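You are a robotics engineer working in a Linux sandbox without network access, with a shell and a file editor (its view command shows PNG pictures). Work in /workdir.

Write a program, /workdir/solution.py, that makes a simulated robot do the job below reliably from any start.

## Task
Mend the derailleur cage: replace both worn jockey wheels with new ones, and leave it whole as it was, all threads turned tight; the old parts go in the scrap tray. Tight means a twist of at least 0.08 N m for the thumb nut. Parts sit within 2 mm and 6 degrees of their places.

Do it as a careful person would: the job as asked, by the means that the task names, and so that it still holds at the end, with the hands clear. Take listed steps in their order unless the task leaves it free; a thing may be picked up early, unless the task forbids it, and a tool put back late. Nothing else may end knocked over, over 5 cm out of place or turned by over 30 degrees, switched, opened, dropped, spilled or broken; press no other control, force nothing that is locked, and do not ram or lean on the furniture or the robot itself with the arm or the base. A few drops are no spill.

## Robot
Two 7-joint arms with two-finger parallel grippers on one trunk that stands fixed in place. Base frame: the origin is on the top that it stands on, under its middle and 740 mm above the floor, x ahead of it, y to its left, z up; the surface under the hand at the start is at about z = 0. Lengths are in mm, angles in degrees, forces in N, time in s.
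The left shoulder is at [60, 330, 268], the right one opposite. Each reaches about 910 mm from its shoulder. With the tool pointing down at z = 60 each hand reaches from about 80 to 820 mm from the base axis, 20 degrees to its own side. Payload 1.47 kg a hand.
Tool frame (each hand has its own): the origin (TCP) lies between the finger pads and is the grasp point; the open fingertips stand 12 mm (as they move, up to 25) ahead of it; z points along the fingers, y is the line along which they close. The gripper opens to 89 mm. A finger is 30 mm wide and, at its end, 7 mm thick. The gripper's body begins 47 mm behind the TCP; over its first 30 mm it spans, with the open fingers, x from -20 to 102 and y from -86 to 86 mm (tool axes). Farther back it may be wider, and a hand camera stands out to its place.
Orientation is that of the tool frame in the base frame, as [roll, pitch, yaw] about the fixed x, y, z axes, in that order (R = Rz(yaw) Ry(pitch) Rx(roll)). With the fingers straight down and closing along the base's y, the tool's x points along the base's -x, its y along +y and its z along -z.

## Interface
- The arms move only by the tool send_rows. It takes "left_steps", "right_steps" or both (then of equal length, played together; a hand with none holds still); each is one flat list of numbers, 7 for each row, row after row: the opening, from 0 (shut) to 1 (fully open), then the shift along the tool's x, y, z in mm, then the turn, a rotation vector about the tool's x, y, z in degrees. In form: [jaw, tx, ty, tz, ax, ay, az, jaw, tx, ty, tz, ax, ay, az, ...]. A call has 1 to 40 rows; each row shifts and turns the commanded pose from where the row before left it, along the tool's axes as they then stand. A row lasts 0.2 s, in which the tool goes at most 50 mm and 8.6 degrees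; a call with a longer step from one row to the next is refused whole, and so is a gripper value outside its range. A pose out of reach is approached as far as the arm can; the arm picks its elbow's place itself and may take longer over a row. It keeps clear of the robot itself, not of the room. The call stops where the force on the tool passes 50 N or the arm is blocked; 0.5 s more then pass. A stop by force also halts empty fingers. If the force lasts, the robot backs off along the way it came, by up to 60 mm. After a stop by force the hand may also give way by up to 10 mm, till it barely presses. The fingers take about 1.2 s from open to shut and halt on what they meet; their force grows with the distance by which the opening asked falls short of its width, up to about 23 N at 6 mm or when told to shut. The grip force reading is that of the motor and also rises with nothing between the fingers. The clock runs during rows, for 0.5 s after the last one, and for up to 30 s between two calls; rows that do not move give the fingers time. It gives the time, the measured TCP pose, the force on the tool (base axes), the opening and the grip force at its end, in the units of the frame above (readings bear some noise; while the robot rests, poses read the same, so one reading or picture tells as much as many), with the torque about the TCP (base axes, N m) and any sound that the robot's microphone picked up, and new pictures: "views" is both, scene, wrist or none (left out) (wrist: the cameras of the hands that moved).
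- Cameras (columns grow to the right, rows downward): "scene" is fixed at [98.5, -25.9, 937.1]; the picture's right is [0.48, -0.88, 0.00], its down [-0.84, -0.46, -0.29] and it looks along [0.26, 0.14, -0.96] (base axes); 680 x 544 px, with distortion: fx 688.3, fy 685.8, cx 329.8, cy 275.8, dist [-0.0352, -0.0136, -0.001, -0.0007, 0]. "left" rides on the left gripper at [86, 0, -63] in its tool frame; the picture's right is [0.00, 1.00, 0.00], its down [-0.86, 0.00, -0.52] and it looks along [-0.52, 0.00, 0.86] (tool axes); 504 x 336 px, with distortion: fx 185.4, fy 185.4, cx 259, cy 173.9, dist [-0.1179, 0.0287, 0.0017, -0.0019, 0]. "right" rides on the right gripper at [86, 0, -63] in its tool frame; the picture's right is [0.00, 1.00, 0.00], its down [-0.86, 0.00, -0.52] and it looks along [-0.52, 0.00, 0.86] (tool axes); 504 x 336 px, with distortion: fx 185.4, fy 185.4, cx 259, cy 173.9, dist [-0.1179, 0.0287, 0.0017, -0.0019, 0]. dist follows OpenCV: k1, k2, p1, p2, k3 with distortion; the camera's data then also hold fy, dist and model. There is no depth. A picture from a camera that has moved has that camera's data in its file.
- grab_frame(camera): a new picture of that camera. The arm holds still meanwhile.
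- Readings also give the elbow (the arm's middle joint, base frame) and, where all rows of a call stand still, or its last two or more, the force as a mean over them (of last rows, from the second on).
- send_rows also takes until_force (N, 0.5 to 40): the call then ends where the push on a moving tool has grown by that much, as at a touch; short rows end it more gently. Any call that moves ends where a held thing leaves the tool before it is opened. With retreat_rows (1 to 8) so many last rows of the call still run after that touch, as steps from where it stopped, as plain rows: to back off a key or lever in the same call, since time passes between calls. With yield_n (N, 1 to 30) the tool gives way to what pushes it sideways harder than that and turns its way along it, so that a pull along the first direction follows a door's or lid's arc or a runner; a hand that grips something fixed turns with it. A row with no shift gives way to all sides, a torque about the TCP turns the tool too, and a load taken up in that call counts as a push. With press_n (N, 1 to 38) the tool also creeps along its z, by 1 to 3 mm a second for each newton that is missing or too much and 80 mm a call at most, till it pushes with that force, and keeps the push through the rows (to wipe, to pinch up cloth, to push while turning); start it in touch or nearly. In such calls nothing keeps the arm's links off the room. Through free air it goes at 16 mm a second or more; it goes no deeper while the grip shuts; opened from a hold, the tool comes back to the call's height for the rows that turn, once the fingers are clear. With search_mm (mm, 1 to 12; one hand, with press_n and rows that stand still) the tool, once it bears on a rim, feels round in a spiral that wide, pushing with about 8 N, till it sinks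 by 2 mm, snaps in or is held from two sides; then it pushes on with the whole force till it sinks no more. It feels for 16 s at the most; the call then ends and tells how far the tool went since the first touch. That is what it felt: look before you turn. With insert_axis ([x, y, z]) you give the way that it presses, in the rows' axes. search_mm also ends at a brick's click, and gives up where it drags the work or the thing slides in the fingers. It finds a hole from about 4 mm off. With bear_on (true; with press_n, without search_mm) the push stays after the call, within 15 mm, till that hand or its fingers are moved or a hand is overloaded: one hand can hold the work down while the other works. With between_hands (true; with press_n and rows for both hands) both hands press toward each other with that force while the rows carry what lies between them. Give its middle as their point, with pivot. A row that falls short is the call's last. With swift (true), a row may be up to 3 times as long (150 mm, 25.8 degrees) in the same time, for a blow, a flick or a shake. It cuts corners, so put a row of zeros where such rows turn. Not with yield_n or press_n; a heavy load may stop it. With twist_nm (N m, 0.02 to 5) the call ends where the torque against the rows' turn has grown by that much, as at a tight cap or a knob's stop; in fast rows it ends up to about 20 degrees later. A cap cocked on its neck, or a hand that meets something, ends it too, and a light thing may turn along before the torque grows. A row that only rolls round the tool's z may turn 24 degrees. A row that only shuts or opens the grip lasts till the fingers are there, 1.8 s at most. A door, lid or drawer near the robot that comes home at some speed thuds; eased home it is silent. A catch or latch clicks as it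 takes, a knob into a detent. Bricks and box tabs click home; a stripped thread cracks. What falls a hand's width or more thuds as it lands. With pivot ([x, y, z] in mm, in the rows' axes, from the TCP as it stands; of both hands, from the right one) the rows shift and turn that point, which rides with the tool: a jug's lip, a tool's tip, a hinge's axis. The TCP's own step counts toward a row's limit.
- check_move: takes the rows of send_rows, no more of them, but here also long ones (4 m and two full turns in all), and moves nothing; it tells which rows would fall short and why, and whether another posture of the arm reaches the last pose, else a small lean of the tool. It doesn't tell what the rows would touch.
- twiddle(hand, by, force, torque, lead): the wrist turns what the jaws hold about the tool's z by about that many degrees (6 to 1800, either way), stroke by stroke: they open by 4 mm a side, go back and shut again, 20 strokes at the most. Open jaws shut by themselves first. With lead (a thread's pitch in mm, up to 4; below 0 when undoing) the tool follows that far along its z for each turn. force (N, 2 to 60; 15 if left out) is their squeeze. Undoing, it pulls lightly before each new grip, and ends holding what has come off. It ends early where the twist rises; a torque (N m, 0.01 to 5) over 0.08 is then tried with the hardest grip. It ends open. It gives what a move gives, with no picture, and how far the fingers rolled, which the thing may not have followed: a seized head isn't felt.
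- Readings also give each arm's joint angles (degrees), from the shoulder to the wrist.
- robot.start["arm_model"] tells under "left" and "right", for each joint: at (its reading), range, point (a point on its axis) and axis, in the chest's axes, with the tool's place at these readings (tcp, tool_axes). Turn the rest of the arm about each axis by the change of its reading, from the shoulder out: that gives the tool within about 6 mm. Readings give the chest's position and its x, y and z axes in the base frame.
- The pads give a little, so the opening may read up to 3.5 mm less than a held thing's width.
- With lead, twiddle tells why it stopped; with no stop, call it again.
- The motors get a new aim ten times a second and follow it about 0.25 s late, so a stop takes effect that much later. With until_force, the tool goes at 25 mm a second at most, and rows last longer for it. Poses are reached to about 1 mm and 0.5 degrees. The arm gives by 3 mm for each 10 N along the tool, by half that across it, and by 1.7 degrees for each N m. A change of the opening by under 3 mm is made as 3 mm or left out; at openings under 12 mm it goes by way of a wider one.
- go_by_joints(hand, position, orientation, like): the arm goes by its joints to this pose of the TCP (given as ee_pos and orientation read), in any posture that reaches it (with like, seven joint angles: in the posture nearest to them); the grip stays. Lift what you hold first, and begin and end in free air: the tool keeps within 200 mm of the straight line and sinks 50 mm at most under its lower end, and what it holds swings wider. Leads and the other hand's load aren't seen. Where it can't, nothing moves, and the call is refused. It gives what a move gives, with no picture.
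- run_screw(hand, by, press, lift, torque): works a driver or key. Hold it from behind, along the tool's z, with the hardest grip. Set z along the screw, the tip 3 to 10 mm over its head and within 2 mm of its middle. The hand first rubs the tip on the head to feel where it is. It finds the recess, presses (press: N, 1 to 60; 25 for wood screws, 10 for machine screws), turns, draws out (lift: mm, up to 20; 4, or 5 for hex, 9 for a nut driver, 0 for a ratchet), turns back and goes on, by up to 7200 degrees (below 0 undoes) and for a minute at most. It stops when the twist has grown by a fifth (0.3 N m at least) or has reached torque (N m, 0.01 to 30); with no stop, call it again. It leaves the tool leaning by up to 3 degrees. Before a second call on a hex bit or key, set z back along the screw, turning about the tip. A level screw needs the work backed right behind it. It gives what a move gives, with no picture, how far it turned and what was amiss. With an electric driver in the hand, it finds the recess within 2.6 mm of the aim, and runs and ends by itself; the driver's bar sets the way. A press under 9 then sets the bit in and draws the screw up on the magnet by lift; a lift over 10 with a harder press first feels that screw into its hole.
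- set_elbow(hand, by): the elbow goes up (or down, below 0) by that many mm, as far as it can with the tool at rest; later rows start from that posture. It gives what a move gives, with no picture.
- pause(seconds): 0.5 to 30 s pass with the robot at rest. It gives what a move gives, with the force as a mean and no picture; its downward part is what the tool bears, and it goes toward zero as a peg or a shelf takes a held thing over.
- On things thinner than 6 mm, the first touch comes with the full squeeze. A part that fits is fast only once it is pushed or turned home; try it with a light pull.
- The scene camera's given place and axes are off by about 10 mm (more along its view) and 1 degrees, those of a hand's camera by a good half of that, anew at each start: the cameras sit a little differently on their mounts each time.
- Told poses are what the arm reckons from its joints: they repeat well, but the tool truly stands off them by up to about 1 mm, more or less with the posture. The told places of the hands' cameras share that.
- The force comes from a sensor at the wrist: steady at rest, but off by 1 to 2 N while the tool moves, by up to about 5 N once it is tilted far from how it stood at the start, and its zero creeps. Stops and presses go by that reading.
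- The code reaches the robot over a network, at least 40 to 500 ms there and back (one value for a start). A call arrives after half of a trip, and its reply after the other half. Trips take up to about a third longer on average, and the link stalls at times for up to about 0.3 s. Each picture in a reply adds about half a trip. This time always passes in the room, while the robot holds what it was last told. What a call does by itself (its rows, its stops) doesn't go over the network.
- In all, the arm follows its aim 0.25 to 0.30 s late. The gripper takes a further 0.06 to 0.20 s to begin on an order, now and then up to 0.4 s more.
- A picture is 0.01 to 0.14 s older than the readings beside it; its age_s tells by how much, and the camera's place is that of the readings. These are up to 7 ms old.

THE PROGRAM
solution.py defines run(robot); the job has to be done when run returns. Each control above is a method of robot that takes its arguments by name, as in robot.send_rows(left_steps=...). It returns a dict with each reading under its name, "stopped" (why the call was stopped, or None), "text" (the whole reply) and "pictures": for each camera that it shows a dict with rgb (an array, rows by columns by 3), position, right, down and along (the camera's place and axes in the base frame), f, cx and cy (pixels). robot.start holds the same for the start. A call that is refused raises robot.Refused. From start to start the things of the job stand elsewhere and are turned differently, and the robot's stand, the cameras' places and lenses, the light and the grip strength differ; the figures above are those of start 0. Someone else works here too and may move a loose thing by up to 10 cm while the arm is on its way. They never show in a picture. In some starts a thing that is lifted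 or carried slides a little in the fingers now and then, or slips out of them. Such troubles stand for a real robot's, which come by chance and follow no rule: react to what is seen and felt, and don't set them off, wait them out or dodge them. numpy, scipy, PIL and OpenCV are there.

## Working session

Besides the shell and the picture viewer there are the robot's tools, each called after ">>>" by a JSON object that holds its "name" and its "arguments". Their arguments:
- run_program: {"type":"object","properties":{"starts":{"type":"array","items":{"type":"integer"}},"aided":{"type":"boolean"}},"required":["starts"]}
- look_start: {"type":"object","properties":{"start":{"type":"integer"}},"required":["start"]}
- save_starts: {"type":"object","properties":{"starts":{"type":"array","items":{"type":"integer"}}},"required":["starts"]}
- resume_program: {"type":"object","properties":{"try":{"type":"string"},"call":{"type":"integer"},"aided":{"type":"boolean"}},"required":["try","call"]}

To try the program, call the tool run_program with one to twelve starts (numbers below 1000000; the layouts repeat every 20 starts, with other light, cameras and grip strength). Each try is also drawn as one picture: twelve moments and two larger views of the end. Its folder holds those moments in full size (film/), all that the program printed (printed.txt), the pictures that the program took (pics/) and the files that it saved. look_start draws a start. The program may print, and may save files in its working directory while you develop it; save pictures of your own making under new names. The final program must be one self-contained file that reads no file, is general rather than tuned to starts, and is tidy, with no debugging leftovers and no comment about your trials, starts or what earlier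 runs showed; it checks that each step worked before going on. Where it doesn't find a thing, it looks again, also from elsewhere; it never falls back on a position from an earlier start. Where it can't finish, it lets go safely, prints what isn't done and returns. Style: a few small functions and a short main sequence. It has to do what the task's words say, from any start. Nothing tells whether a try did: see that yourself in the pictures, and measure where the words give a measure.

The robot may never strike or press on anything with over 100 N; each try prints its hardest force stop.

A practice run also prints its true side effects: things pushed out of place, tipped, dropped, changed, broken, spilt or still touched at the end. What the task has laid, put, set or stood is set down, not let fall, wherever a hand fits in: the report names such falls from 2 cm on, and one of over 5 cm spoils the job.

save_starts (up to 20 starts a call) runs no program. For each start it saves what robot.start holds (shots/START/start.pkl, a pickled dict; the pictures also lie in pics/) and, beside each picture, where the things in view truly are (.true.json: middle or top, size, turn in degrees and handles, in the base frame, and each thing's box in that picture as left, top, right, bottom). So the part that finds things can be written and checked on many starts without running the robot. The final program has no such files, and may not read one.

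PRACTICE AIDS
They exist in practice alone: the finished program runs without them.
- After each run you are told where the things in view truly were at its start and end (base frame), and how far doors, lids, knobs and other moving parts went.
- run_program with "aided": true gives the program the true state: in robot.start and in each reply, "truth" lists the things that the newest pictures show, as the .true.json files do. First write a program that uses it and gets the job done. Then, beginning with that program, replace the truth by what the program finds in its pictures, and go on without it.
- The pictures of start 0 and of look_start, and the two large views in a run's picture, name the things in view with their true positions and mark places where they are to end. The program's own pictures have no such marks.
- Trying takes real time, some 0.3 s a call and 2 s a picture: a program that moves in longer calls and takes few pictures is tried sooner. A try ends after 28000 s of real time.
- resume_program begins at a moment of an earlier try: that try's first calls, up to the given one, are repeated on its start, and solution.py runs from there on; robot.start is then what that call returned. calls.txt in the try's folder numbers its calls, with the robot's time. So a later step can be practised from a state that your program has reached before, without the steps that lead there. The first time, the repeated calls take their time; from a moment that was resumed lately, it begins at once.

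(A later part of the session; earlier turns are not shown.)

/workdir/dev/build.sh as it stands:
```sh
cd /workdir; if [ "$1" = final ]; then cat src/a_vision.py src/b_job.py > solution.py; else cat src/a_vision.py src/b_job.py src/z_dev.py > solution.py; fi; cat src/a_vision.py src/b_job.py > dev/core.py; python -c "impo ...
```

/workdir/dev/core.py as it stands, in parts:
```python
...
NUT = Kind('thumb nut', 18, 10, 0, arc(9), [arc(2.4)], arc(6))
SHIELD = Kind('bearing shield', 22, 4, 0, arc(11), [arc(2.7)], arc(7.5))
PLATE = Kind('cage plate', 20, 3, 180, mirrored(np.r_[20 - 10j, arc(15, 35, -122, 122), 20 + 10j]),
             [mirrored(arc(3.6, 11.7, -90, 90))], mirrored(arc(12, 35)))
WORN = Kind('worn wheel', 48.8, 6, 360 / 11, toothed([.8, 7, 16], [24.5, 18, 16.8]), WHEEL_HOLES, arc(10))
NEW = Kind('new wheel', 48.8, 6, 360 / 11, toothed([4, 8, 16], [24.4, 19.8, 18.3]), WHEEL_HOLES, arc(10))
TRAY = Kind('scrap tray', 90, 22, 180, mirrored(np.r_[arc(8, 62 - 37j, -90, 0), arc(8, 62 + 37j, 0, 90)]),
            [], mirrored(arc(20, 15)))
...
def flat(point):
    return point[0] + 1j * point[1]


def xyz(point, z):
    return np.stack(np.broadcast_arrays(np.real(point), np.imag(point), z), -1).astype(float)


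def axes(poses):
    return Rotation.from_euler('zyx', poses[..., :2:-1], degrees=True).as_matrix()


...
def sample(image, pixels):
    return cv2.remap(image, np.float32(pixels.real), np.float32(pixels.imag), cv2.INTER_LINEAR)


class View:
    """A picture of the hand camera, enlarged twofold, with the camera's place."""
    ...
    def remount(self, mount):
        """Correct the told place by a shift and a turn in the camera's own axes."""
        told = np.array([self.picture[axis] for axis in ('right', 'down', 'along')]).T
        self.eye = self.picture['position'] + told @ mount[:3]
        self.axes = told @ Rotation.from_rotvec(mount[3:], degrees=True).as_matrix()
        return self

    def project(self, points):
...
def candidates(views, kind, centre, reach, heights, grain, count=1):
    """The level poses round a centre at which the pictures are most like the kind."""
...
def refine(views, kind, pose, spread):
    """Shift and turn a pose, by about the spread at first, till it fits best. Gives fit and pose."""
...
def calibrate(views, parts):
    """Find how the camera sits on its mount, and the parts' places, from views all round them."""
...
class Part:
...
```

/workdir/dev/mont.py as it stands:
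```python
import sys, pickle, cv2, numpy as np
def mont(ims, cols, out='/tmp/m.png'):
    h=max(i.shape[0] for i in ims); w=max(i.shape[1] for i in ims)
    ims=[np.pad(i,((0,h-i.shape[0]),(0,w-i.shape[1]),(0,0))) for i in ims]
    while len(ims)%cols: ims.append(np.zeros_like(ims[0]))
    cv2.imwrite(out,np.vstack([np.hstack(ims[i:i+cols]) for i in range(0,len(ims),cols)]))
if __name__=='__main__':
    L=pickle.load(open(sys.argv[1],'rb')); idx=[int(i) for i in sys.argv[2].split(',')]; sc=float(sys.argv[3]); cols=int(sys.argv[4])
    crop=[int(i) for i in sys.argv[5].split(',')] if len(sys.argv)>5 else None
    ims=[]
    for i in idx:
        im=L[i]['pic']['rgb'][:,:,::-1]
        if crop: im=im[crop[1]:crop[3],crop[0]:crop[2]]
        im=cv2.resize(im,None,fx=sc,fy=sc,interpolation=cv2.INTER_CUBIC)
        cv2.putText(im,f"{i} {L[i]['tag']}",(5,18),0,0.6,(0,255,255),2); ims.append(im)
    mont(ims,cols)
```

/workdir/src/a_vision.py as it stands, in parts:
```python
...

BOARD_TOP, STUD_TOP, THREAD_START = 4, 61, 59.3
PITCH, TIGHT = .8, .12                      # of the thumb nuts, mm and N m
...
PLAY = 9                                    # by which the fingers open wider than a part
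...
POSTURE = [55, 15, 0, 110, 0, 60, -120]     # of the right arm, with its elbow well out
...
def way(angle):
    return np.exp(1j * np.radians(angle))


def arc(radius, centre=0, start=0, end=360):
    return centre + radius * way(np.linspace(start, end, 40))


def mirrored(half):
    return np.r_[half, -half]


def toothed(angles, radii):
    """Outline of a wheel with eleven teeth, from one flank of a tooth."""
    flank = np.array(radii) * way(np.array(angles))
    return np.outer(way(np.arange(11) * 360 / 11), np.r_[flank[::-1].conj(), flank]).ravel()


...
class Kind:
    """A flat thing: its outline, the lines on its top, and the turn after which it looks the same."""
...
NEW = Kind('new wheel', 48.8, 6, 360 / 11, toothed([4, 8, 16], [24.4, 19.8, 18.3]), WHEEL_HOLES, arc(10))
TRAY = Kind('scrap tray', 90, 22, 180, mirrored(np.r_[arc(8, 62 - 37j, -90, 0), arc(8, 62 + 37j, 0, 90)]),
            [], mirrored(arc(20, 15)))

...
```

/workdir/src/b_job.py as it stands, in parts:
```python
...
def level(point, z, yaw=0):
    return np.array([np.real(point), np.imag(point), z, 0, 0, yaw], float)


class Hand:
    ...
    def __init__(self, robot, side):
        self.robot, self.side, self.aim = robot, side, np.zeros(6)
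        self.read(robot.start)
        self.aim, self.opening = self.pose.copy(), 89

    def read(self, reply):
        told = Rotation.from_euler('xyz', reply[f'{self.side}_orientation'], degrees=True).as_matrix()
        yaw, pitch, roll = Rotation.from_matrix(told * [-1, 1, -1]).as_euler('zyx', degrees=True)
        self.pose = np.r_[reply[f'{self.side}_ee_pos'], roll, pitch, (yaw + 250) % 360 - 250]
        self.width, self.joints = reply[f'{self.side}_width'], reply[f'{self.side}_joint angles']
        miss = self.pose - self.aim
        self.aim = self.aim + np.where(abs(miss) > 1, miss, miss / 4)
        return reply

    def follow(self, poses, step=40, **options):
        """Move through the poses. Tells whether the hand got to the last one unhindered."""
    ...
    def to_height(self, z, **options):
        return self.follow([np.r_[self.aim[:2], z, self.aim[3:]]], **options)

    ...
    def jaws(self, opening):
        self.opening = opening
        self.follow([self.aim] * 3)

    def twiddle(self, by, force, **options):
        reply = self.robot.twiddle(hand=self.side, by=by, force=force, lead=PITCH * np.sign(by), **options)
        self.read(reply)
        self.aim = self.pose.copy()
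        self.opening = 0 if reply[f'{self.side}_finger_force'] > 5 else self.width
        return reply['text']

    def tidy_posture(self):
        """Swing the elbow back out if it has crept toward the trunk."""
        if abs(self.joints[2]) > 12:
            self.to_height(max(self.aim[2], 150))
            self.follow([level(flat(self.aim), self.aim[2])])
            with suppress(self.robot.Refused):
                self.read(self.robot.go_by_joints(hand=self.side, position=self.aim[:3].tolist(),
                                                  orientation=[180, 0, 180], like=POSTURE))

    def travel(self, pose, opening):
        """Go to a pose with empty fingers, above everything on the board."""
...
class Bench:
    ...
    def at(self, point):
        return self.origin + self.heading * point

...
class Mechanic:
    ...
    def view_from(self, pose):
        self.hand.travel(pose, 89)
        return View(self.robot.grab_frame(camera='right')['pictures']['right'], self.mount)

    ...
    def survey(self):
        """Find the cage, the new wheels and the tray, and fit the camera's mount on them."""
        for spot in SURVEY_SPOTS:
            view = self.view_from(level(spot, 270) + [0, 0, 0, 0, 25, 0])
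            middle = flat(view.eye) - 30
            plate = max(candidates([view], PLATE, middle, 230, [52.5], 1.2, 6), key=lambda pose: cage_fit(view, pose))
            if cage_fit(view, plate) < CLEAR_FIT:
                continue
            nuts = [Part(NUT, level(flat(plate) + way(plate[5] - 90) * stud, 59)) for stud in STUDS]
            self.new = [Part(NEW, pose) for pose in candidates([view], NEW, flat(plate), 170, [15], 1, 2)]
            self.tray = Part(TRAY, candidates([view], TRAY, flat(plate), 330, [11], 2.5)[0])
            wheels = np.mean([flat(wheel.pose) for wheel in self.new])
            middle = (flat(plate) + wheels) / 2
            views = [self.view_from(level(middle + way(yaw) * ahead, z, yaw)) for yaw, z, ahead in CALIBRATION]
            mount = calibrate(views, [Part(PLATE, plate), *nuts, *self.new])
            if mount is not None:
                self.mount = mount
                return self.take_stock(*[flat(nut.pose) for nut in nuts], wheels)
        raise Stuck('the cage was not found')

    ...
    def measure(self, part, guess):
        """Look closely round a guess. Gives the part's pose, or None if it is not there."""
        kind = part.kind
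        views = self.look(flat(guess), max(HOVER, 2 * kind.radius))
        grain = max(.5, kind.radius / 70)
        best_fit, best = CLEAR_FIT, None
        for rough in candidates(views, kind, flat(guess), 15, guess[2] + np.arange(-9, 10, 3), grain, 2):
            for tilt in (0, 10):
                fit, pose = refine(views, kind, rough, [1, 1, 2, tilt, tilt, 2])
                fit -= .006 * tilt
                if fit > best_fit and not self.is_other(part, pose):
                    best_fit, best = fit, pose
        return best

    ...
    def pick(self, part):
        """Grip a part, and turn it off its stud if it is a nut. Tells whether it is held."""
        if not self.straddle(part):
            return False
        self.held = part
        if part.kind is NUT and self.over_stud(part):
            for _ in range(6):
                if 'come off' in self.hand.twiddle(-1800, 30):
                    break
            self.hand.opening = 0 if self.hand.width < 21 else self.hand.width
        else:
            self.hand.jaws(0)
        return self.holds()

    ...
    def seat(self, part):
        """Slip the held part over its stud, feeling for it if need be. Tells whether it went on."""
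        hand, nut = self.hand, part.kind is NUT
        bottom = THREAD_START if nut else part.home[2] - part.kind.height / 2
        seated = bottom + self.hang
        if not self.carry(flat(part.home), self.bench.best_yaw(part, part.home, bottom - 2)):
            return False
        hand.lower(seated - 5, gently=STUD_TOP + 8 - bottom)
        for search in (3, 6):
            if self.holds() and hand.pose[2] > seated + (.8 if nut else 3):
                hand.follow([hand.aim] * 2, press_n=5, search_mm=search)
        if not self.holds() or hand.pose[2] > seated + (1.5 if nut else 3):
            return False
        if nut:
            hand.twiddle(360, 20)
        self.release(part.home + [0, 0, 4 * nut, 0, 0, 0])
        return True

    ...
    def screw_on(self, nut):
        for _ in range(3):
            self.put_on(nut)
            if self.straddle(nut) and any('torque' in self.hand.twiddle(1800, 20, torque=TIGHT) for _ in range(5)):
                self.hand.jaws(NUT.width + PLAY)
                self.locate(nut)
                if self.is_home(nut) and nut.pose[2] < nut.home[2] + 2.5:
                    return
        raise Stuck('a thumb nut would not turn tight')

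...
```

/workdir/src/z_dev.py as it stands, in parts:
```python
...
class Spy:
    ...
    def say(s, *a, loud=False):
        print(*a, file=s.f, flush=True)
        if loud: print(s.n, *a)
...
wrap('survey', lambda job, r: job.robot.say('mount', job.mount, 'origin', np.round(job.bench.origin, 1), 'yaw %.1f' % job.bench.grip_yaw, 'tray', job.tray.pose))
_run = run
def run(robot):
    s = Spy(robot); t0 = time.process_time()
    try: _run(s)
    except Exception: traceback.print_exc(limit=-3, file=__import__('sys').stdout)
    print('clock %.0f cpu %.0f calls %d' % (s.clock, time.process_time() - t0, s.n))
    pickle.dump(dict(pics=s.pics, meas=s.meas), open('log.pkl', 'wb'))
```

```bash
cd /workdir; sed 's/  */ /g' runs/012_start2/moves.txt | cut -c1-200 | awk 'NR>=11 && NR<=48'; echo; sed 's/  */ /g' runs/012_start2/moves.txt | cut -c1-260 | tail -42
```

```text
 16 send [316.1 163.2 150. ] yaw -0.2 F [ 0. -0.6 -0.1] w 88.8 J3 27.4 t 39.4 
 17 send [316.1 163.3 149.9] yaw -0.2 F [ 0.3 -0.6 0.1] w 88.8 J3 27.4 t 40.5 
 18 go_b [315.8 163.2 150.1] yaw 0.2 F [-0.1 -0.1 0.1] w 88.8 J3 5.3 t 42.1 
 19 send [387. 88.4 99.4] yaw 0.2 F [ 0. -0.3 0. ] w 88.8 J3 3.1 t 43.9 
 21 send [385.7 162.4 99.8] yaw 0.0 F [ 0.7 -0.5 0.4] w 88.8 J3 4.7 t 46.0 
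 measure thumb nut guess [331.3 125.4 59. ] -> [331.3 125.4 58.7 0. 0. 3.4] true ([330.0, 125.0, 59.0], -90.0, 0)
 23 send [331.3 125.1 104.5] yaw -90.1 F [-0.3 -0.3 -0.1] w 26.8 J3 -9.2 t 50.3 
 24 send {'until_force': 5} [331.7 125.4 96.8] yaw -90.0 F [-0.2 -0.5 0. ] w 26.8 J3 -9.0 t 51.7 
 25 send {'until_force': 3} [331.6 125.8 81.6] yaw -90.1 F [ 0.5 -0.2 -0.1] w 26.8 J3 -11.3 t 55.1 
 26 twid {'by': -1800} [329.8 125. 82.9] yaw 40.2 F [ 0. 0. -0.2] w 27.6 J3 39.3 t 126.9 ['fingers rolled: -851.0', 'strokes: 7']
 27 twid {'by': -1800} [329.9 125.4 85.7] yaw 70.6 F [ 0.2 -0.4 0. ] w 27.6 J3 53.7 t 200.2 ['fingers rolled: -930.0', 'strokes: 6']
 28 twid {'by': -1800} [329.4 124.8 92.4] yaw 70.4 F [ 0.1 -0.4 -0.2] w 17.9 J3 56.1 t 244.5 ['fingers rolled: -540.0', 'strokes: 4', 'stopped: it has come off its thread and is still held']
 pick thumb nut True hang 27.9 w 17.9
 29 send [329.4 124.6 96.5] yaw 70.4 F [ 0.1 -0.1 -0.3] w 17.9 J3 56.5 t 245.6 
 30 send [396.3 131.2 82.9] yaw -127.7 F [0.2 0.1 0. ] w 17.9 J3 17.4 t 252.2 
 in hand thumb nut [ 0.3 0.7 -0. ] tilt 1 yaw -161.0
 32 send {'until_force': 5} [396.2 130.6 40.2] yaw -127.5 F [ 0.1 -0.4 0.2] w 17.9 J3 16.2 t 255.7 
 33 send {'until_force': 3} [396.2 131.2 31.7] yaw -127.6 F [ 0.2 -0.5 0.2] w 17.9 J3 16.0 t 258.4 ["stopped in row 9 (right hand): the force on the tool changed by as much as was asked; the commanded
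 34 send [396.2 131.2 31.6] yaw -127.5 F [ 0.3 -0.3 0. ] w 22.8 J3 16.0 t 260.2 
 35 send [396.4 131.1 100.3] yaw -127.5 F [-0.2 -0.4 -0.2] w 22.8 J3 17.9 t 261.7 
 lay [396.3 130.4 9. ] True
 36 send [396.4 130.7 150.3] yaw -127.6 F [-0.2 -0.2 0.1] w 22.8 J3 18.9 t 263.1 
 37 send [396.7 130.2 149.6] yaw 0.3 F [ 0.1 -0.1 0.2] w 22.8 J3 40.3 t 267.3 
 38 go_b [396.7 130.9 150.2] yaw 0.1 F [ 0.4 -0.5 0.3] w 22.8 J3 2.9 t 269.3 
 39 send [451.4 93.8 99.7] yaw 0.0 F [0.2 0. 0. ] w 88.4 J3 1.9 t 270.8 
 41 send [451.5 166.8 99.9] yaw -0.1 F [ 0.8 -0.1 0.3] w 88.8 J3 3.3 t 272.9 
 measure thumb nut guess [396.3 130.4 9. ] -> [397.8 131.7 8.1 -0. -0. -2.4] true ([396.0, 131.0, 9.0], -161.0, 0)
BRING thumb nut lay_aside
 43 send [386.4 158.7 100.2] yaw -0.1 F [ 0.2 -0.6 0.5] w 88.8 J3 2.7 t 275.3 
 45 send [386.3 231.7 100.4] yaw -0.1 F [0.3 0.1 0.2] w 88.8 J3 4.0 t 277.4 
 measure thumb nut guess [331.3 195.4 59. ] -> [331.5 195.3 58.6 -0. 0. 3.7] true ([330.0, 195.0, 59.0], -90.0, 0)
 47 send [332.2 195.1 104.6] yaw -90.2 F [ 0. -0.2 0.3] w 26.8 J3 -11.8 t 281.8 
 48 send {'until_force': 5} [331.5 195.5 96.8] yaw -90.0 F [0.2 0. 0.3] w 26.8 J3 -11.5 t 283.2 
 49 send {'until_force': 3} [331.8 195.6 80.2] yaw -90.0 F [ 0.3 -0.1 0.2] w 26.8 J3 -13.0 t 286.3 
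 50 twid {'by': -1800} [329.7 194.8 82.2] yaw 70.2 F [-0.4 0.4 0.1] w 27.6 J3 44.9 t 359.6 ['fingers rolled: -881.0', 'strokes: 7']
 51 twid {'by': -1800} [329.9 196. 84.2] yaw 69.9 F [-0.2 0.3 -0.1] w 27.6 J3 49.6 t 434.3 ['fingers rolled: -900.0', 'strokes: 6']
 52 twid {'by': -1800} [330.4 195.7 91.2] yaw 69.9 F [0. 0. 0.2] w 17.6 J3 50.5 t 478.8 ['fingers rolled: -540.0', 'strokes: 4', 'stopped: it has come off its thread and is still held']
 pick thumb nut True hang 26.6 w 17.6

 measure thumb nut guess [331.5 125.6 62.8] -> [331.2 125.5 59.4 -0. -0. -4.2] true ([330.0, 125.0, 59.0], -163.0, 0)
BRING thumb nut g
 364 send [386.5 161.8 149.4] yaw -0.1 F [0.5 0.4 0.2] w 88.8 J3 21.8 t 1222.5 
 365 send [386.9 162.2 149.6] yaw -0.1 F [0.6 0.2 1. ] w 88.8 J3 21.8 t 1223.8 
 366 go_b [386.7 162.3 150.1] yaw -0.1 F [0.4 0.3 0.7] w 88.8 J3 5.4 t 1225.2 
 367 send [386.3 14.2 100.4] yaw -0.1 F [0.8 0.9 0.8] w 88.8 J3 4.4 t 1227.0 
 369 send [386.5 87.3 99.6] yaw -0.2 F [1.4 0.7 1. ] w 88.8 J3 6.6 t 1229.1 
 measure thumb nut guess [331.2 50.9 9.1] -> [331.3 50.6 8.3 -0. 0. 0.8] true ([330.0, 50.0, 9.0], -122.0, 0)
 371 send [331.4 51.1 104.8] yaw -90.0 F [0.6 0.1 0.8] w 27.2 J3 -4.9 t 1233.5 
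 372 send {'until_force': 5} [331.3 50.7 40.4] yaw -89.8 F [0.2 0.5 0.7] w 27.2 J3 -3.8 t 1237.1 
 373 send {'until_force': 3} [331.2 51.1 28.9] yaw -89.8 F [0.2 0.3 1.5] w 27.2 J3 -3.5 t 1240.1 ["stopped in row 10 (right hand): the force on the tool changed by as much as was asked; the commanded pose now lies on the row's line, as far along as the tool go
 374 send [331.2 51.1 30.9] yaw -89.8 F [0.4 0.5 0.8] w 27.2 J3 -3.5 t 1241.3 
 375 send [331.2 51.1 30.8] yaw -89.8 F [0.4 0.4 1. ] w 17.6 J3 -3.5 t 1243.3 
 pick thumb nut True hang 27.3 w 17.6
 376 send [331.3 51.2 58.3] yaw -89.8 F [0.2 0.4 0.6] w 17.6 J3 -3.5 t 1244.7 
 377 send [331.1 195.6 96.5] yaw -89.8 F [0.4 0.4 0.9] w 17.6 J3 0.2 t 1247.5 
 in hand thumb nut [-0.6 -0. 1.2] tilt 0 yaw -121.0
 379 send {'until_force': 5} [331.3 195.7 91.3] yaw -89.9 F [0.4 0.4 0.8] w 17.6 J3 0.3 t 1249.6 
 380 send {'until_force': 3} [330.1 195.4 87.5] yaw -89.9 F [0.3 0.6 0.8] w 17.6 J3 0.4 t 1251.3 ["stopped in row 4 (right hand): the force on the tool changed by as much as was asked; the commanded pose now lies on the row's line, as far along as the tool got
 381 send {'search_mm': 3} [330.2 195. 87.7] yaw -89.8 F [0.4 1. 1.5] w 17.6 J3 0.8 t 1258.5 ['the right tool went since the first touch: [-0.6, -0.7, 0.1]', 'stopped in row 2 (right hand): it sank and bears again, or is held from two sides; the commanded pose
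 382 send {'search_mm': 6} [330. 194.8 87.7] yaw -89.4 F [0.8 1.5 1.4] w 17.6 J3 1.4 t 1265.0 ['the right tool went since the first touch: [-0.5, -0.7, 0.0]', 'stopped in row 2 (right hand): it sank and bears again, or is held from two sides; the commanded pos
 383 twid {'by': 360} [329.9 193.8 86.7] yaw 90.6 F [0.2 0.9 1.3] w 27.6 J3 -19.1 t 1284.6 ['fingers rolled: 360.0', 'strokes: 3']
 384 send [329.9 193.8 86.7] yaw 90.6 F [0.4 0.7 1.1] w 32.8 J3 -19.1 t 1286.3 
 385 send [329.7 193.7 99.9] yaw 90.6 F [0. 0.9 0.5] w 32.8 J3 -19.4 t 1287.5 
 seat thumb nut True
 386 send [329.5 193.6 150.2] yaw 90.6 F [0.2 0.5 0.6] w 32.8 J3 -20.2 t 1288.9 
 387 send [331. 192.8 150.4] yaw 33.4 F [0.4 0.8 0.9] w 32.8 J3 -83.0 t 1292.3 ["right hand out of reach, approached as far as the arm can: row 8 (row 8: the arm would meet the robot's body; short by 0.0 mm and 3.0 degrees)"]
 388 go_b [331.5 193.8 150.2] yaw 0.0 F [0.2 0.7 0.7] w 32.8 J3 3.4 t 1299.9 
 389 send [386.5 158.8 99.7] yaw 0.0 F [0.2 0.9 1. ] w 88.8 J3 2.5 t 1301.7 
 391 send [386.6 232. 100.3] yaw 0.0 F [0. 0.3 1.2] w 88.8 J3 3.8 t 1303.9 
 measure thumb nut guess [331.3 195.4 63. ] -> [331.4 195.5 62.7 -0. 0. 1.4] true ([330.0, 195.0, 63.0], -119.0, 0)
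 393 send [331.8 194.5 104.5] yaw -90.1 F [0.2 0.7 0.9] w 26.4 J3 -11.9 t 1308.3 
 394 send {'until_force': 5} [331.7 195.3 101.3] yaw -89.9 F [0.1 0.9 1. ] w 26.4 J3 -11.7 t 1309.5 
 395 send {'until_force': 3} [331.4 195.4 84.3] yaw -89.9 F [0.3 0.7 1.1] w 26.4 J3 -11.3 t 1312.7 
 396 twid {'by': 1800} [330. 194.7 82.8] yaw 59.4 F [0. 0.6 1.3] w 27.6 J3 -20.3 t 1374.8 ['fingers rolled: 1110.0', 'strokes: 7']
 397 twid {'by': 1800} [330.3 194.5 81.6] yaw -230.9 F [0.3 0.9 1.1] w 27.6 J3 -2.5 t 1431.2 ['fingers rolled: 670.0', 'strokes: 6', 'stopped: the twist at the wrist rose to the torque asked for']
 398 send [330.3 194.5 81.6] yaw -230.9 F [0. 0.9 1.2] w 27.6 J3 -2.5 t 1432.7 
 399 send [330.4 194.7 99.6] yaw -230.9 F [0.3 0.4 0.9] w 27.6 J3 -2.5 t 1433.9 
 400 send [386.3 159.5 100.8] yaw -0.3 F [0.5 0.3 1.2] w 88.4 J3 38.8 t 1440.8 
 402 send [386.6 232.1 99.9] yaw -0.3 F [0.6 0.6 1.3] w 88.4 J3 35.9 t 1442.8 
 measure thumb nut guess [331.4 195.5 62.7] -> [331.4 195.5 58.3 0. -0. -2.8] true ([330.0, 195.0, 59.0], -142.0, 0)
 404 send [385.7 232.4 200.2] yaw -0.3 F [0. 0.7 0.3] w 88.4 J3 37.9 t 1445.3 
```

```bash
cd /workdir; grep -E "measure|BRING|search|go_b" runs/012_start2/moves.txt | sed 's/  */ /g; s/guess.*->//' | cut -c1-150
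```

```text
BRING thumb nut lay_aside
 18 go_b [315.8 163.2 150.1] yaw 0.2 F [-0.1 -0.1 0.1] w 88.8 J3 5.3 t 42.1 
 measure thumb nut  [331.3 125.4 58.7 0. 0. 3.4] true ([330.0, 125.0, 59.0], -90.0, 0)
 38 go_b [396.7 130.9 150.2] yaw 0.1 F [ 0.4 -0.5 0.3] w 22.8 J3 2.9 t 269.3 
 measure thumb nut  [397.8 131.7 8.1 -0. -0. -2.4] true ([396.0, 131.0, 9.0], -161.0, 0)
BRING thumb nut lay_aside
 measure thumb nut  [331.5 195.3 58.6 -0. 0. 3.7] true ([330.0, 195.0, 59.0], -90.0, 0)
 62 go_b [330.1 50.2 150.3] yaw 0.0 F [-0.2 0. 0. ] w 22.8 J3 1.7 t 500.8 
 measure thumb nut  [331.2 50.9 9.1 -0. 0. 2.5] true ([330.0, 50.0, 9.0], -122.0, 0)
BRING cage plate lay_aside
 measure cage plate  [331.5 160.4 52.2 0. 0. 90. ] true ([330.0, 160.0, 52.0], -90.0, 0)
 84 go_b [441.6 70.6 149.7] yaw 0.2 F [-0.2 0.3 0.4] w 25.2 J3 -2.9 t 541.1 
 measure cage plate  [442.6 70.3 13.6 0. 0. 89.9] true ([441.0, 70.0, 14.0], -90.0, 0)
BRING bearing shield lay_aside
 measure bearing shield  [332.1 125.9 49. -5.7 9.3 0.8] true ([330.0, 125.0, 49.0], -90.0, 0)
 107 go_b [371.9 39.7 149.8] yaw 0.1 F [0. 0.1 0.4] w 26.8 J3 0.6 t 583.9 
 measure bearing shield  [373.2 39.4 5.7 -0. 0. 1.9] true ([372.0, 39.0, 6.0], -31.0, 0)
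BRING bearing shield lay_aside
 measure bearing shield  [331.6 195.8 49.1 -6.6 10.8 2. ] true ([330.0, 195.0, 49.0], -90.0, 0)
 measure bearing shield  [277.3 243.8 6. 0. 0. 2.7] true ([276.0, 243.0, 6.0], -53.0, 0)
BRING worn wheel lay_in_tray
 measure worn wheel  [331.4 125.1 44. 0. 0. 24.5] true ([330.0, 125.0, 44.0], -90.0, 0)
 measure scrap tray  [298.5 -69.2 6.9 -0. -0. 0.1] true ([295.0, -68.0, 11.0], -90.0, 0)
 measure worn wheel  [270.5 -69.5 6.8 0. 0. 17.1] true ([269.0, -70.0, 7.0], 1.0, 0)
 measure scrap tray  [297.3 -68.9 3.2 -0. -0. 0.2] true ([295.0, -69.0, 11.0], -90.0, 0)
BRING worn wheel lay_in_tray
 measure worn wheel  [331.2 195.4 43.9 -0. 0. 25.6] true ([330.0, 195.0, 44.0], -89.0, 0)
 measure scrap tray  [297.4 -69. 3. -0. 0. 0.2] true ([295.0, -69.0, 11.0], -90.0, 0)
 measure worn wheel  [330.2 -68.1 6.4 -0. -0. 16.6] true ([329.0, -68.0, 7.0], 1.0, 0)
 measure scrap tray  [297.3 -68.8 3.3 -0. 0. 0.3] true ([295.0, -69.0, 11.0], -90.0, 0)
BRING new wheel g
 190 go_b [340. -22.2 159.9] yaw 0.1 F [-0.2 0.3 0.9] w 88.8 J3 1.5 t 740.8 
 measure new wheel  [239. 120.4 15.2 0. 0. 24.6] true ([238.0, 120.0, 15.0], -90.0, 0)
 204 send {'search_mm': 3} [330. 125.6 59.4] yaw -89.9 F [-0.3 0.1 2.3] w 48.8 J3 -4.7 t 771.1 ['the right tool went since the first touch: [-1.5, 0.1
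 measure new wheel  [331.1 125.8 43.9 -0. -0. 24.5] true ([330.0, 125.0, 44.0], -90.0, 0)
BRING new wheel g
 measure new wheel  [239.3 205.4 15. -0. 0. 24.5] true ([238.0, 205.0, 15.0], -90.0, 0)
 224 send {'search_mm': 3} [330.5 195.9 59.3] yaw -90.0 F [-0.6 0.2 1.8] w 48.8 J3 -6.7 t 811.9 ['the right tool went since the first touch: [-0.6, -0
 measure new wheel  [332. 195.4 43.4 0. 0. 24.6] true ([330.0, 195.0, 44.0], -90.0, 0)
BRING bearing shield g
 measure bearing shield  [373.1 39.6 5.9 -0. 0. 3.3] true ([372.0, 39.0, 6.0], -31.0, 0)
 245 send {'search_mm': 3} [330.3 125.2 72.8] yaw -90.0 F [-0.3 -0.1 1.9] w 21.6 J3 -0.6 t 851.8 ['the right tool went since the first touch: [-0.8, -
 measure bearing shield  [331.9 125.6 47.8 0. -0. -1.9] true ([330.0, 125.0, 49.0], -38.0, 0)
BRING bearing shield g
 measure bearing shield  [277.3 243.8 5.8 -0. 0. 23.1] true ([276.0, 243.0, 6.0], -53.0, 0)
 266 send {'search_mm': 3} [330.6 194.7 72.8] yaw -89.8 F [-1. -0.5 1.8] w 22.0 J3 -1.6 t 889.6 ['the right tool went since the first touch: [-1.0, -1
 measure bearing shield  [331.8 195.6 48.8 -1.7 12.4 -1.1] true ([330.0, 195.0, 49.0], -113.0, 0)
 measure bearing shield  [267.5 169.6 5.5 0. 0. -5. ] true ([266.0, 169.0, 6.0], -16.0, 0)
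 299 send {'search_mm': 3} [329.7 195.3 72.7] yaw -89.9 F [-0.1 0.2 2. ] w 21.6 J3 -1.8 t 959.4 ['the right tool went since the first touch: [-2.7, -0
 measure bearing shield  [331.3 196. 48.1 -0. 0. -5.5] true ([330.0, 195.0, 49.0], -41.0, 0)
BRING cage plate g
 308 go_b [386.7 231.3 150.2] yaw -0.1 F [-0.5 0.4 0.5] w 88.8 J3 4.2 t 972.7 
 measure cage plate  [442.5 70.3 13.7 0. -0. 90. ] true ([441.0, 70.0, 14.0], -90.0, 0)
 322 send {'search_mm': 3} [330.2 159.8 72.4] yaw -89.8 F [-0.1 -0.1 1.8] w 20.0 J3 -10.8 t 1003.6 ['the right tool went since the first touch: [-1.2,
 measure cage plate  [331.3 160.2 52.3 0. -0. 90.2] true ([330.0, 160.0, 52.0], -90.0, 0)
BRING thumb nut g
 measure thumb nut  [397.9 131.5 8.5 -0. -0. 1.1] true ([396.0, 131.0, 9.0], -161.0, 0)
 348 go_b [331.3 124.2 149.3] yaw -0.1 F [-0.3 0.4 0.7] w 32.8 J3 3.8 t 1075.4 
 measure thumb nut  [331.5 125.6 62.8 -0. 0. 0.8] true ([330.0, 125.0, 63.0], -162.0, 0)
 measure thumb nut  [331.2 125.5 59.4 -0. -0. -4.2] true ([330.0, 125.0, 59.0], -163.0, 0)
BRING thumb nut g
 366 go_b [386.7 162.3 150.1] yaw -0.1 F [0.4 0.3 0.7] w 88.8 J3 5.4 t 1225.2 
 measure thumb nut  [331.3 50.6 8.3 -0. 0. 0.8] true ([330.0, 50.0, 9.0], -122.0, 0)
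 381 send {'search_mm': 3} [330.2 195. 87.7] yaw -89.8 F [0.4 1. 1.5] w 17.6 J3 0.8 t 1258.5 ['the right tool went since the first touch: [-0.6, -0.7,
 382 send {'search_mm': 6} [330. 194.8 87.7] yaw -89.4 F [0.8 1.5 1.4] w 17.6 J3 1.4 t 1265.0 ['the right tool went since the first touch: [-0.5, -0.7
 388 go_b [331.5 193.8 150.2] yaw 0.0 F [0.2 0.7 0.7] w 32.8 J3 3.4 t 1299.9 
 measure thumb nut  [331.4 195.5 62.7 -0. 0. 1.4] true ([330.0, 195.0, 63.0], -119.0, 0)
 measure thumb nut  [331.4 195.5 58.3 0. -0. -2.8] true ([330.0, 195.0, 59.0], -142.0, 0)
```

```bash
cd /workdir; cat > dev/t4.py <<'EOF'
import sys, pickle, time; sys.path[:0]=['dev']
from core import *
np.set_printoptions(precision=2, suppress=True, linewidth=160)
def load(run):
    L=pickle.load(open(f'runs/{run}/log.pkl','rb'))
    return L['pics'] if isinstance(L,dict) else L
for run in sys.argv[1:]:
    L=load(run)
    c=np.array([t['centre'] for t in L[0]['truth'] if t['name']=='cage plate'][0]+[0,0,0])*[1,1,0,0,0,0.]
    views=[View(l['pic'],np.zeros(6)) for l in L[1:7]]
    parts=[Part(k,c+p) for k,p in [(PLATE,[0,0,52.5,0,0,90]),(NUT,[0,-35,59,0,0,0]),(NUT,[0,35,59,0,0,0]),(NEW,[-92,-40,15,0,0,0]),(NEW,[-92,45,15,0,0,0])]]
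    true=np.array([p.pose[:2] for p in parts]); m=calibrate(views,parts); seen=[]
    for view,(k,part) in product(views,enumerate(parts)):
        view.remount(m); g=candidates([view],part.kind,flat(part.pose),3,[part.pose[2]],.7)[0]
        fit,pose=refine([view],part.kind,g,[1,1,0,0,0,2])
        if fit>.42: seen.append((view,k,view.project(pose[:3])))
    def place(view,v,use):
        view.remount(v[:6]); told=np.array([view.picture[a] for a in ('right','down','along')]).T
        tool=told@np.array([[0,1,0],[-.857,0,-.515],[-.515,0,.857]]); tcp=view.picture['position']-tool@[86,0,-63]
        W=Rotation.from_rotvec(v[16:19]*use[:3],degrees=True).as_matrix(); view.eye=tcp+W@(view.eye-tcp); view.axes=W@view.axes
        return view
    for use in (np.array([0,0,0]),np.array([1,1,0]),np.array([1,1,1])):
        def f(v):
            P=np.c_[v[6:16].reshape(-1,2),[p.pose[2] for p in parts]]
            e=np.array([place(view,v,use).project(P[k])-px for view,k,px in seen]); return np.r_[e.real,e.imag,v[16:]*.01]
        r=least_squares(f,np.r_[m,np.ravel([p.pose[:2] for p in parts]),0,0,0],loss='cauchy')
        print(run,use,r.x[:6],'err',(r.x[6:16].reshape(-1,2)-true)[:3].mean(0),(r.x[6:16].reshape(-1,2)-true)[3:].mean(0),'W',r.x[16:],'rms %.2f'%np.sqrt(np.mean(r.fun**2)))
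EOF
python dev/t4.py 010_start1 010_start2 012_start2 010_start3 010_start8
```

```text
010_start1 [0 0 0] [-6.88 -6.47  7.36  0.48  0.11 -0.47] err [-0.49 -0.19] [-0.46 -1.17] W [0. 0. 0.] rms 0.36
010_start1 [1 1 0] [-6.76 -6.45  7.21  0.49  0.04 -0.34] err [-0.3  -0.49] [-0.25 -1.33] W [-0.13 -0.11  0.  ] rms 0.31
010_start1 [1 1 1] [-28.16  -2.67   9.48   0.49   7.33 -12.59] err [-0.33 -0.5 ] [-0.28 -1.33] W [ -0.13  -0.11 -14.27] rms 0.30
010_start2 [0 0 0] [ 1.92  2.74  2.52 -0.1  -0.57  0.18] err [1.44 0.36] [1.4  0.35] W [0. 0. 0.] rms 0.29
010_start2 [1 1 0] [ 1.74  2.73  2.91 -0.08 -0.47  0.  ] err [1.08 0.61] [1.11 0.29] W [0.06 0.16 0.  ] rms 0.23
010_start2 [1 1 1] [16.94  4.23  3.81 -0.03 -5.97  9.09] err [1.1  0.75] [1.14 0.24] W [ 0.09  0.12 10.75] rms 0.22
012_start2 [0 0 0] [ 2.04  2.98  2.7   0.   -0.63  0.18] err [1.3  0.38] [1.31 0.41] W [0. 0. 0.] rms 0.29
012_start2 [1 1 0] [ 1.88  3.05  3.02  0.04 -0.55  0.08] err [0.95 0.52] [1.  0.3] W [-0.    0.17  0.  ] rms 0.24
012_start2 [1 1 1] [-5.63  3.2   3.13  0.02  2.15 -4.39] err [0.92 0.44] [0.98 0.33] W [-0.02  0.18 -5.3 ] rms 0.24
010_start3 [0 0 0] [-0.99  0.53 -1.66  0.07  0.08 -0.04] err [1.46 0.05] [ 0.89 -0.25] W [0. 0. 0.] rms 0.33
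010_start3 [1 1 0] [-0.98  0.59 -1.62  0.09  0.07 -0.04] err [ 1.44 -0.01] [ 0.89 -0.35] W [-0.04  0.    0.  ] rms 0.33
010_start3 [1 1 1] [-18.75   2.35  -0.52   0.09   6.23 -10.29] err [1.43 0.11] [ 0.89 -0.47] W [ -0.05   0.02 -11.81] rms 0.33
010_start8 [0 0 0] [ 0.73 -3.18  2.09 -0.78  0.11 -0.03] err [1.29 0.52] [ 1.99 -0.58] W [0. 0. 0.] rms 0.32
010_start8 [1 1 0] [ 0.77 -3.1   2.13 -0.76  0.09  0.  ] err [1.29 0.36] [ 2.04 -0.76] W [-0.09 -0.02  0.  ] rms 0.31
010_start8 [1 1 1] [ 36.4    3.44   6.09  -0.85 -12.4   20.31] err [1.38 0.63] [ 2.05 -0.9 ] W [-0.07 -0.04 24.13] rms 0.29
```

```bash
cd /workdir; cat > dev/dv.py <<'EOF'
import sys, pickle, time, glob; sys.path[:0]=['/workdir/dev']
from core import *
from mont import mont
np.set_printoptions(precision=2, suppress=True, linewidth=180)
KINDS={k.name:k for k in (NUT,SHIELD,PLATE,WORN,NEW,TRAY)}
def load(run): return pickle.load(open(glob.glob(f'/workdir/runs/{run}*/log.pkl')[0],'rb'))
def pair(L,m): return [View(L['pics'][m['i']+k]['pic'],m['mount']) for k in (0,1)]
def draw(v,kind,pose,half=None,size=400,dots=True):
    half=half or kind.radius+6; res=2*half/size
    t=(np.arange(size)-size/2)*res; g=flat(pose)+(t[:,None]+1j*t); z=pose[2]+kind.height/2
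    im=sample(v.rgb,v.project(xyz(g,z))); im=(255*(np.clip(im,0,255)/255)**.7).astype('u1')[...,::-1].copy()
    P=pose[:3]+xyz(kind.points,kind.height/2)@axes(pose).T; P=v.eye+(P-v.eye)*((z-v.eye[2])/(P[:,2]-v.eye[2]))[:,None]
    if dots:
        for p in P-pose[:3]: cv2.circle(im,(int(p[1]/res+size/2),int(p[0]/res+size/2)),1,(0,255,0),-1)
    return im
EOF
cat > dev/t5.py <<'EOF'
from dv import *
L=load('012_start2')
for m in L['meas']:
    if m['kind']=='scrap tray': break
V=pair(L,m); mont([draw(v,TRAY,np.array([296.4,-68,11,0,0,0.]),size=600) for v in V],2)
EOF
cd dev; python t5.py
```

```text
(no output)
```

View /tmp/m.png

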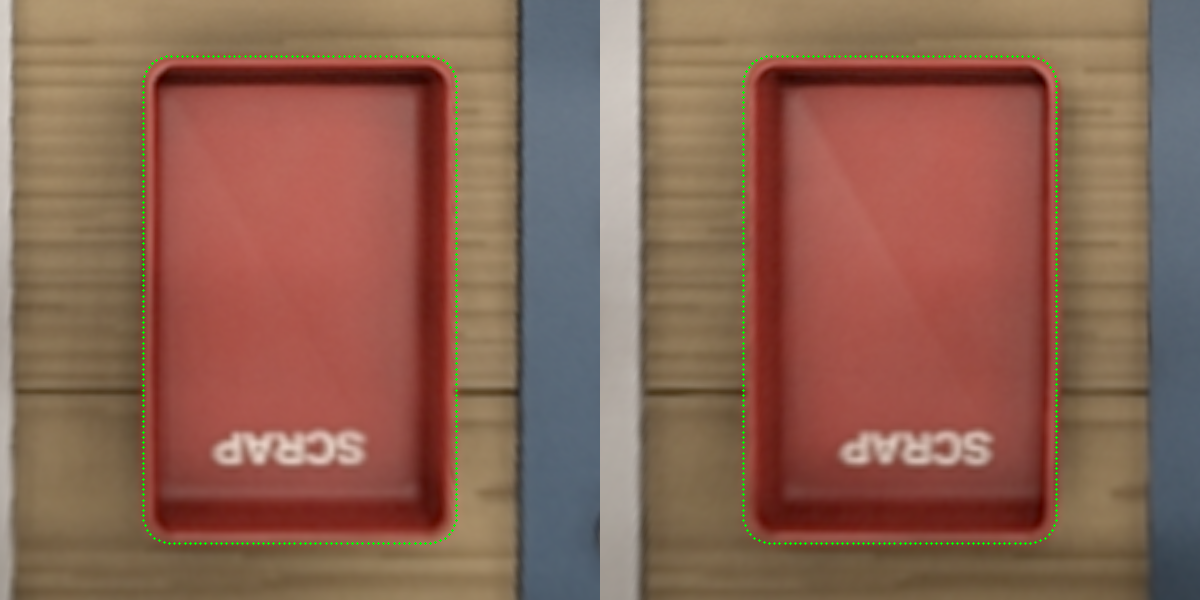

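```bash
cd /workdir; cat > dev/ed.py <<'EOF'
def sub(path, *pairs):
    path='/workdir/src/'+path; s=open(path).read()
    for a,b in zip(pairs[::2],pairs[1::2]):
        assert s.count(a)==1,(s.count(a),a)
        s=s.replace(a,b)
    open(path,'w').write(s)
EOF
cd dev; python - <<'EOF'
from ed import sub
sub('a_vision.py','''TRAY = Kind('scrap tray', 90, 22, 180, mirrored(np.r_[arc(8, 62 - 37j, -90, 0), arc(8, 62 + 37j, 0, 90)]),
            [], mirrored(arc(20, 15)))''','''TRAY = Kind('scrap tray', 90, 22, 180, rounded_box(62 + 37j, 8), [rounded_box(62 + 37j, 4.7)], mirrored(arc(20, 15)))''',
'''def toothed(''','''def rounded_box(corner, radius):
    return mirrored(np.r_[arc(radius, corner.conjugate(), -90, 0), arc(radius, corner, 0, 90)])


def toothed(''')
sub('b_job.py','''        self.robot, self.side, self.aim = robot, side, np.zeros(6)
''','''        self.robot, self.side, self.aim = robot, side, np.zeros(6)
        self.offset = np.zeros(3)           # of places as the camera sees them from places as the arm tells them
''','''np.r_[reply[f'{self.side}_ee_pos'], roll''','''np.r_[reply[f'{self.side}_ee_pos'] + self.offset, roll''',
'''        if abs(self.joints[2]) > 12:
            self.to_height(max(self.aim[2], 150))
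            self.follow([level(flat(self.aim), self.aim[2])])
            with suppress(self.robot.Refused):
                self.read(self.robot.go_by_joints(hand=self.side, position=self.aim[:3].tolist(),
                                                  orientation=[180, 0, 180], like=POSTURE))
''','''        if abs(self.joints[2]) > 15 or not -185 < self.aim[5] < 5:
            self.to_height(max(self.aim[2], 150))
            with suppress(self.robot.Refused):
                self.read(self.robot.go_by_joints(hand=self.side, position=(self.aim[:3] - self.offset).tolist(),
                                                  orientation=[180, 0, 180], like=POSTURE))
''','''    def tidy_posture(self):
        """Swing the elbow back out if it has crept toward the trunk."""''','''    def stands_at(self, point):
        """Learn from a place that the hand is known to be at."""
        shift = xyz(point - flat(self.pose), 0) * .4
        for place in (self.offset, self.pose[:3], self.aim[:3]):
            place += shift

    def tidy_posture(self):
        """Unwind the wrist, and swing the elbow back out if it has crept toward the trunk."""''',
'''                if 'come off' in self.hand.twiddle(-1800, 30):
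                    break
''','''                if 'come off' in self.hand.twiddle(-1200, 30):
                    break
                self.hand.stands_at(flat(part.home))
''','''                fit -= .006 * tilt''','''                fit -= .012 * tilt''',
'''            views = [self.view_from(level(middle + way(yaw)''','''            self.hand.travel(level(middle, 200), 89)
            self.hand.tidy_posture()
            views = [self.view_from(level(middle + way(yaw)''',
'''hand.pose[2] > seated + (.8 if nut else 3):''','''hand.pose[2] > seated + (1 if nut else 3):''',
'''hand.pose[2] > seated + (1.5 if nut else 3):''','''hand.pose[2] > seated + 3:''',
'''                self.hand.jaws(NUT.width + PLAY)
''','''                self.hand.jaws(NUT.width + PLAY)
                self.hand.tidy_posture()
''')
sub('a_vision.py','4, 61, 59.3','4, 61, 60')
sub('z_dev.py',"print('clock","s.say('offset', OFF[-1:]); print('clock","_run = run","OFF = []\nwrap('withdraw', lambda job, r: OFF.append(job.hand.offset))\n_run = run")
EOF
bash build.sh; cat > t5.py <<'EOF'
from dv import *
L=load('012_start2')
for m in L['meas']:
    V=pair(L,m); k=KINDS[m['kind']]
    if k not in (TRAY,SHIELD): continue
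    r=candidates(V,k,flat(m['guess']),15,m['guess'][2]+np.arange(-9,10,3),max(.5,k.radius/70),2)[0]
    print(m['kind'],m['true']['centre'],*[(round(float(f),2),p) for f,p in (refine(V,k,r,[1,1,2,t,t,2]) for t in (0,10))])
EOF
python t5.py | sed 's/array//g; s/  */ /g'
```

```text
bearing shield [330.0, 125.0, 49.0] (0.54, ([332.12, 125.84, 48.43, -0. , 0. , 5.71])) (0.62, ([332.09, 125.87, 48.95, -5.65, 9.35, 0.83]))
bearing shield [372.0, 39.0, 6.0] (0.79, ([373.18, 39.44, 5.74, -0. , 0. , 1.87])) (0.81, ([373.24, 39.47, 5.82, -9.73, -9.11, 3.38]))
bearing shield [330.0, 195.0, 49.0] (0.52, ([331.63, 195.64, 48.56, 0. , 0. , -5.22])) (0.61, ([331.65, 195.76, 49.11, -6.61, 10.83, 1.99]))
bearing shield [276.0, 243.0, 6.0] (0.77, ([277.26, 243.79, 5.96, 0. , 0. , 2.7 ])) (0.79, ([277.34, 243.76, 5.88, -10.09, -7.89, 4.01]))
scrap tray [295.0, -68.0, 11.0] (0.74, ([296.09, -67.9 , 10.86, -0. , -0. , -0.17])) (0.74, ([296.01, -67.81, 10.77, -0.76, -0.44, -0.27]))
scrap tray [295.0, -69.0, 11.0] (0.75, ([295.78, -68.89, 11. , 0. , 0. , 0.31])) (0.75, ([295.72, -68.88, 10.96, -0.42, -0.26, 0.28]))
scrap tray [295.0, -69.0, 11.0] (0.73, ([295.82, -68.91, 10.76, 0. , 0. , 0.29])) (0.74, ([295.77, -68.45, 10.77, -2.46, -0.29, 0.19]))
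scrap tray [295.0, -69.0, 11.0] (0.75, ([295.7 , -68.85, 10.93, 0. , 0. , 0.28])) (0.75, ([295.68, -68.84, 10.84, -0.35, -0.24, 0.28]))
bearing shield [372.0, 39.0, 6.0] (0.78, ([373.08, 39.55, 5.9 , -0. , 0. , 3.26])) (0.8, ([373.14, 39.55, 6.02, -9.67, -7.45, -2.36]))
bearing shield [330.0, 125.0, 49.0] (0.56, ([331.94, 125.57, 47.77, 0. , -0. , -1.95])) (0.61, ([332. , 125.8 , 48.52, -5.38, 10.83, -1.15]))
bearing shield [276.0, 243.0, 6.0] (0.77, ([277.28, 243.77, 5.78, -0. , 0. , 23.1 ])) (0.79, ([277.29, 243.78, 5.98, -9.92, -6.74, -0.36]))
bearing shield [330.0, 195.0, 49.0] (0.54, ([331.87, 195.48, 47.68, 0. , 0. , -5.57])) (0.62, ([331.84, 195.64, 48.81, -1.7 , 12.44, -1.15]))
bearing shield [266.0, 169.0, 6.0] (0.79, ([267.47, 169.64, 5.5 , 0. , 0. , -5. ])) (0.8, ([267.44, 169.65, 5.88, 5.75, 10.29, -1.26]))
bearing shield [330.0, 195.0, 49.0] (0.54, ([331.28, 196.04, 48.13, -0. , 0. , -5.49])) (0.6, ([331.55, 195.47, 48.97, 6.97, 12.75, -4.77]))
```

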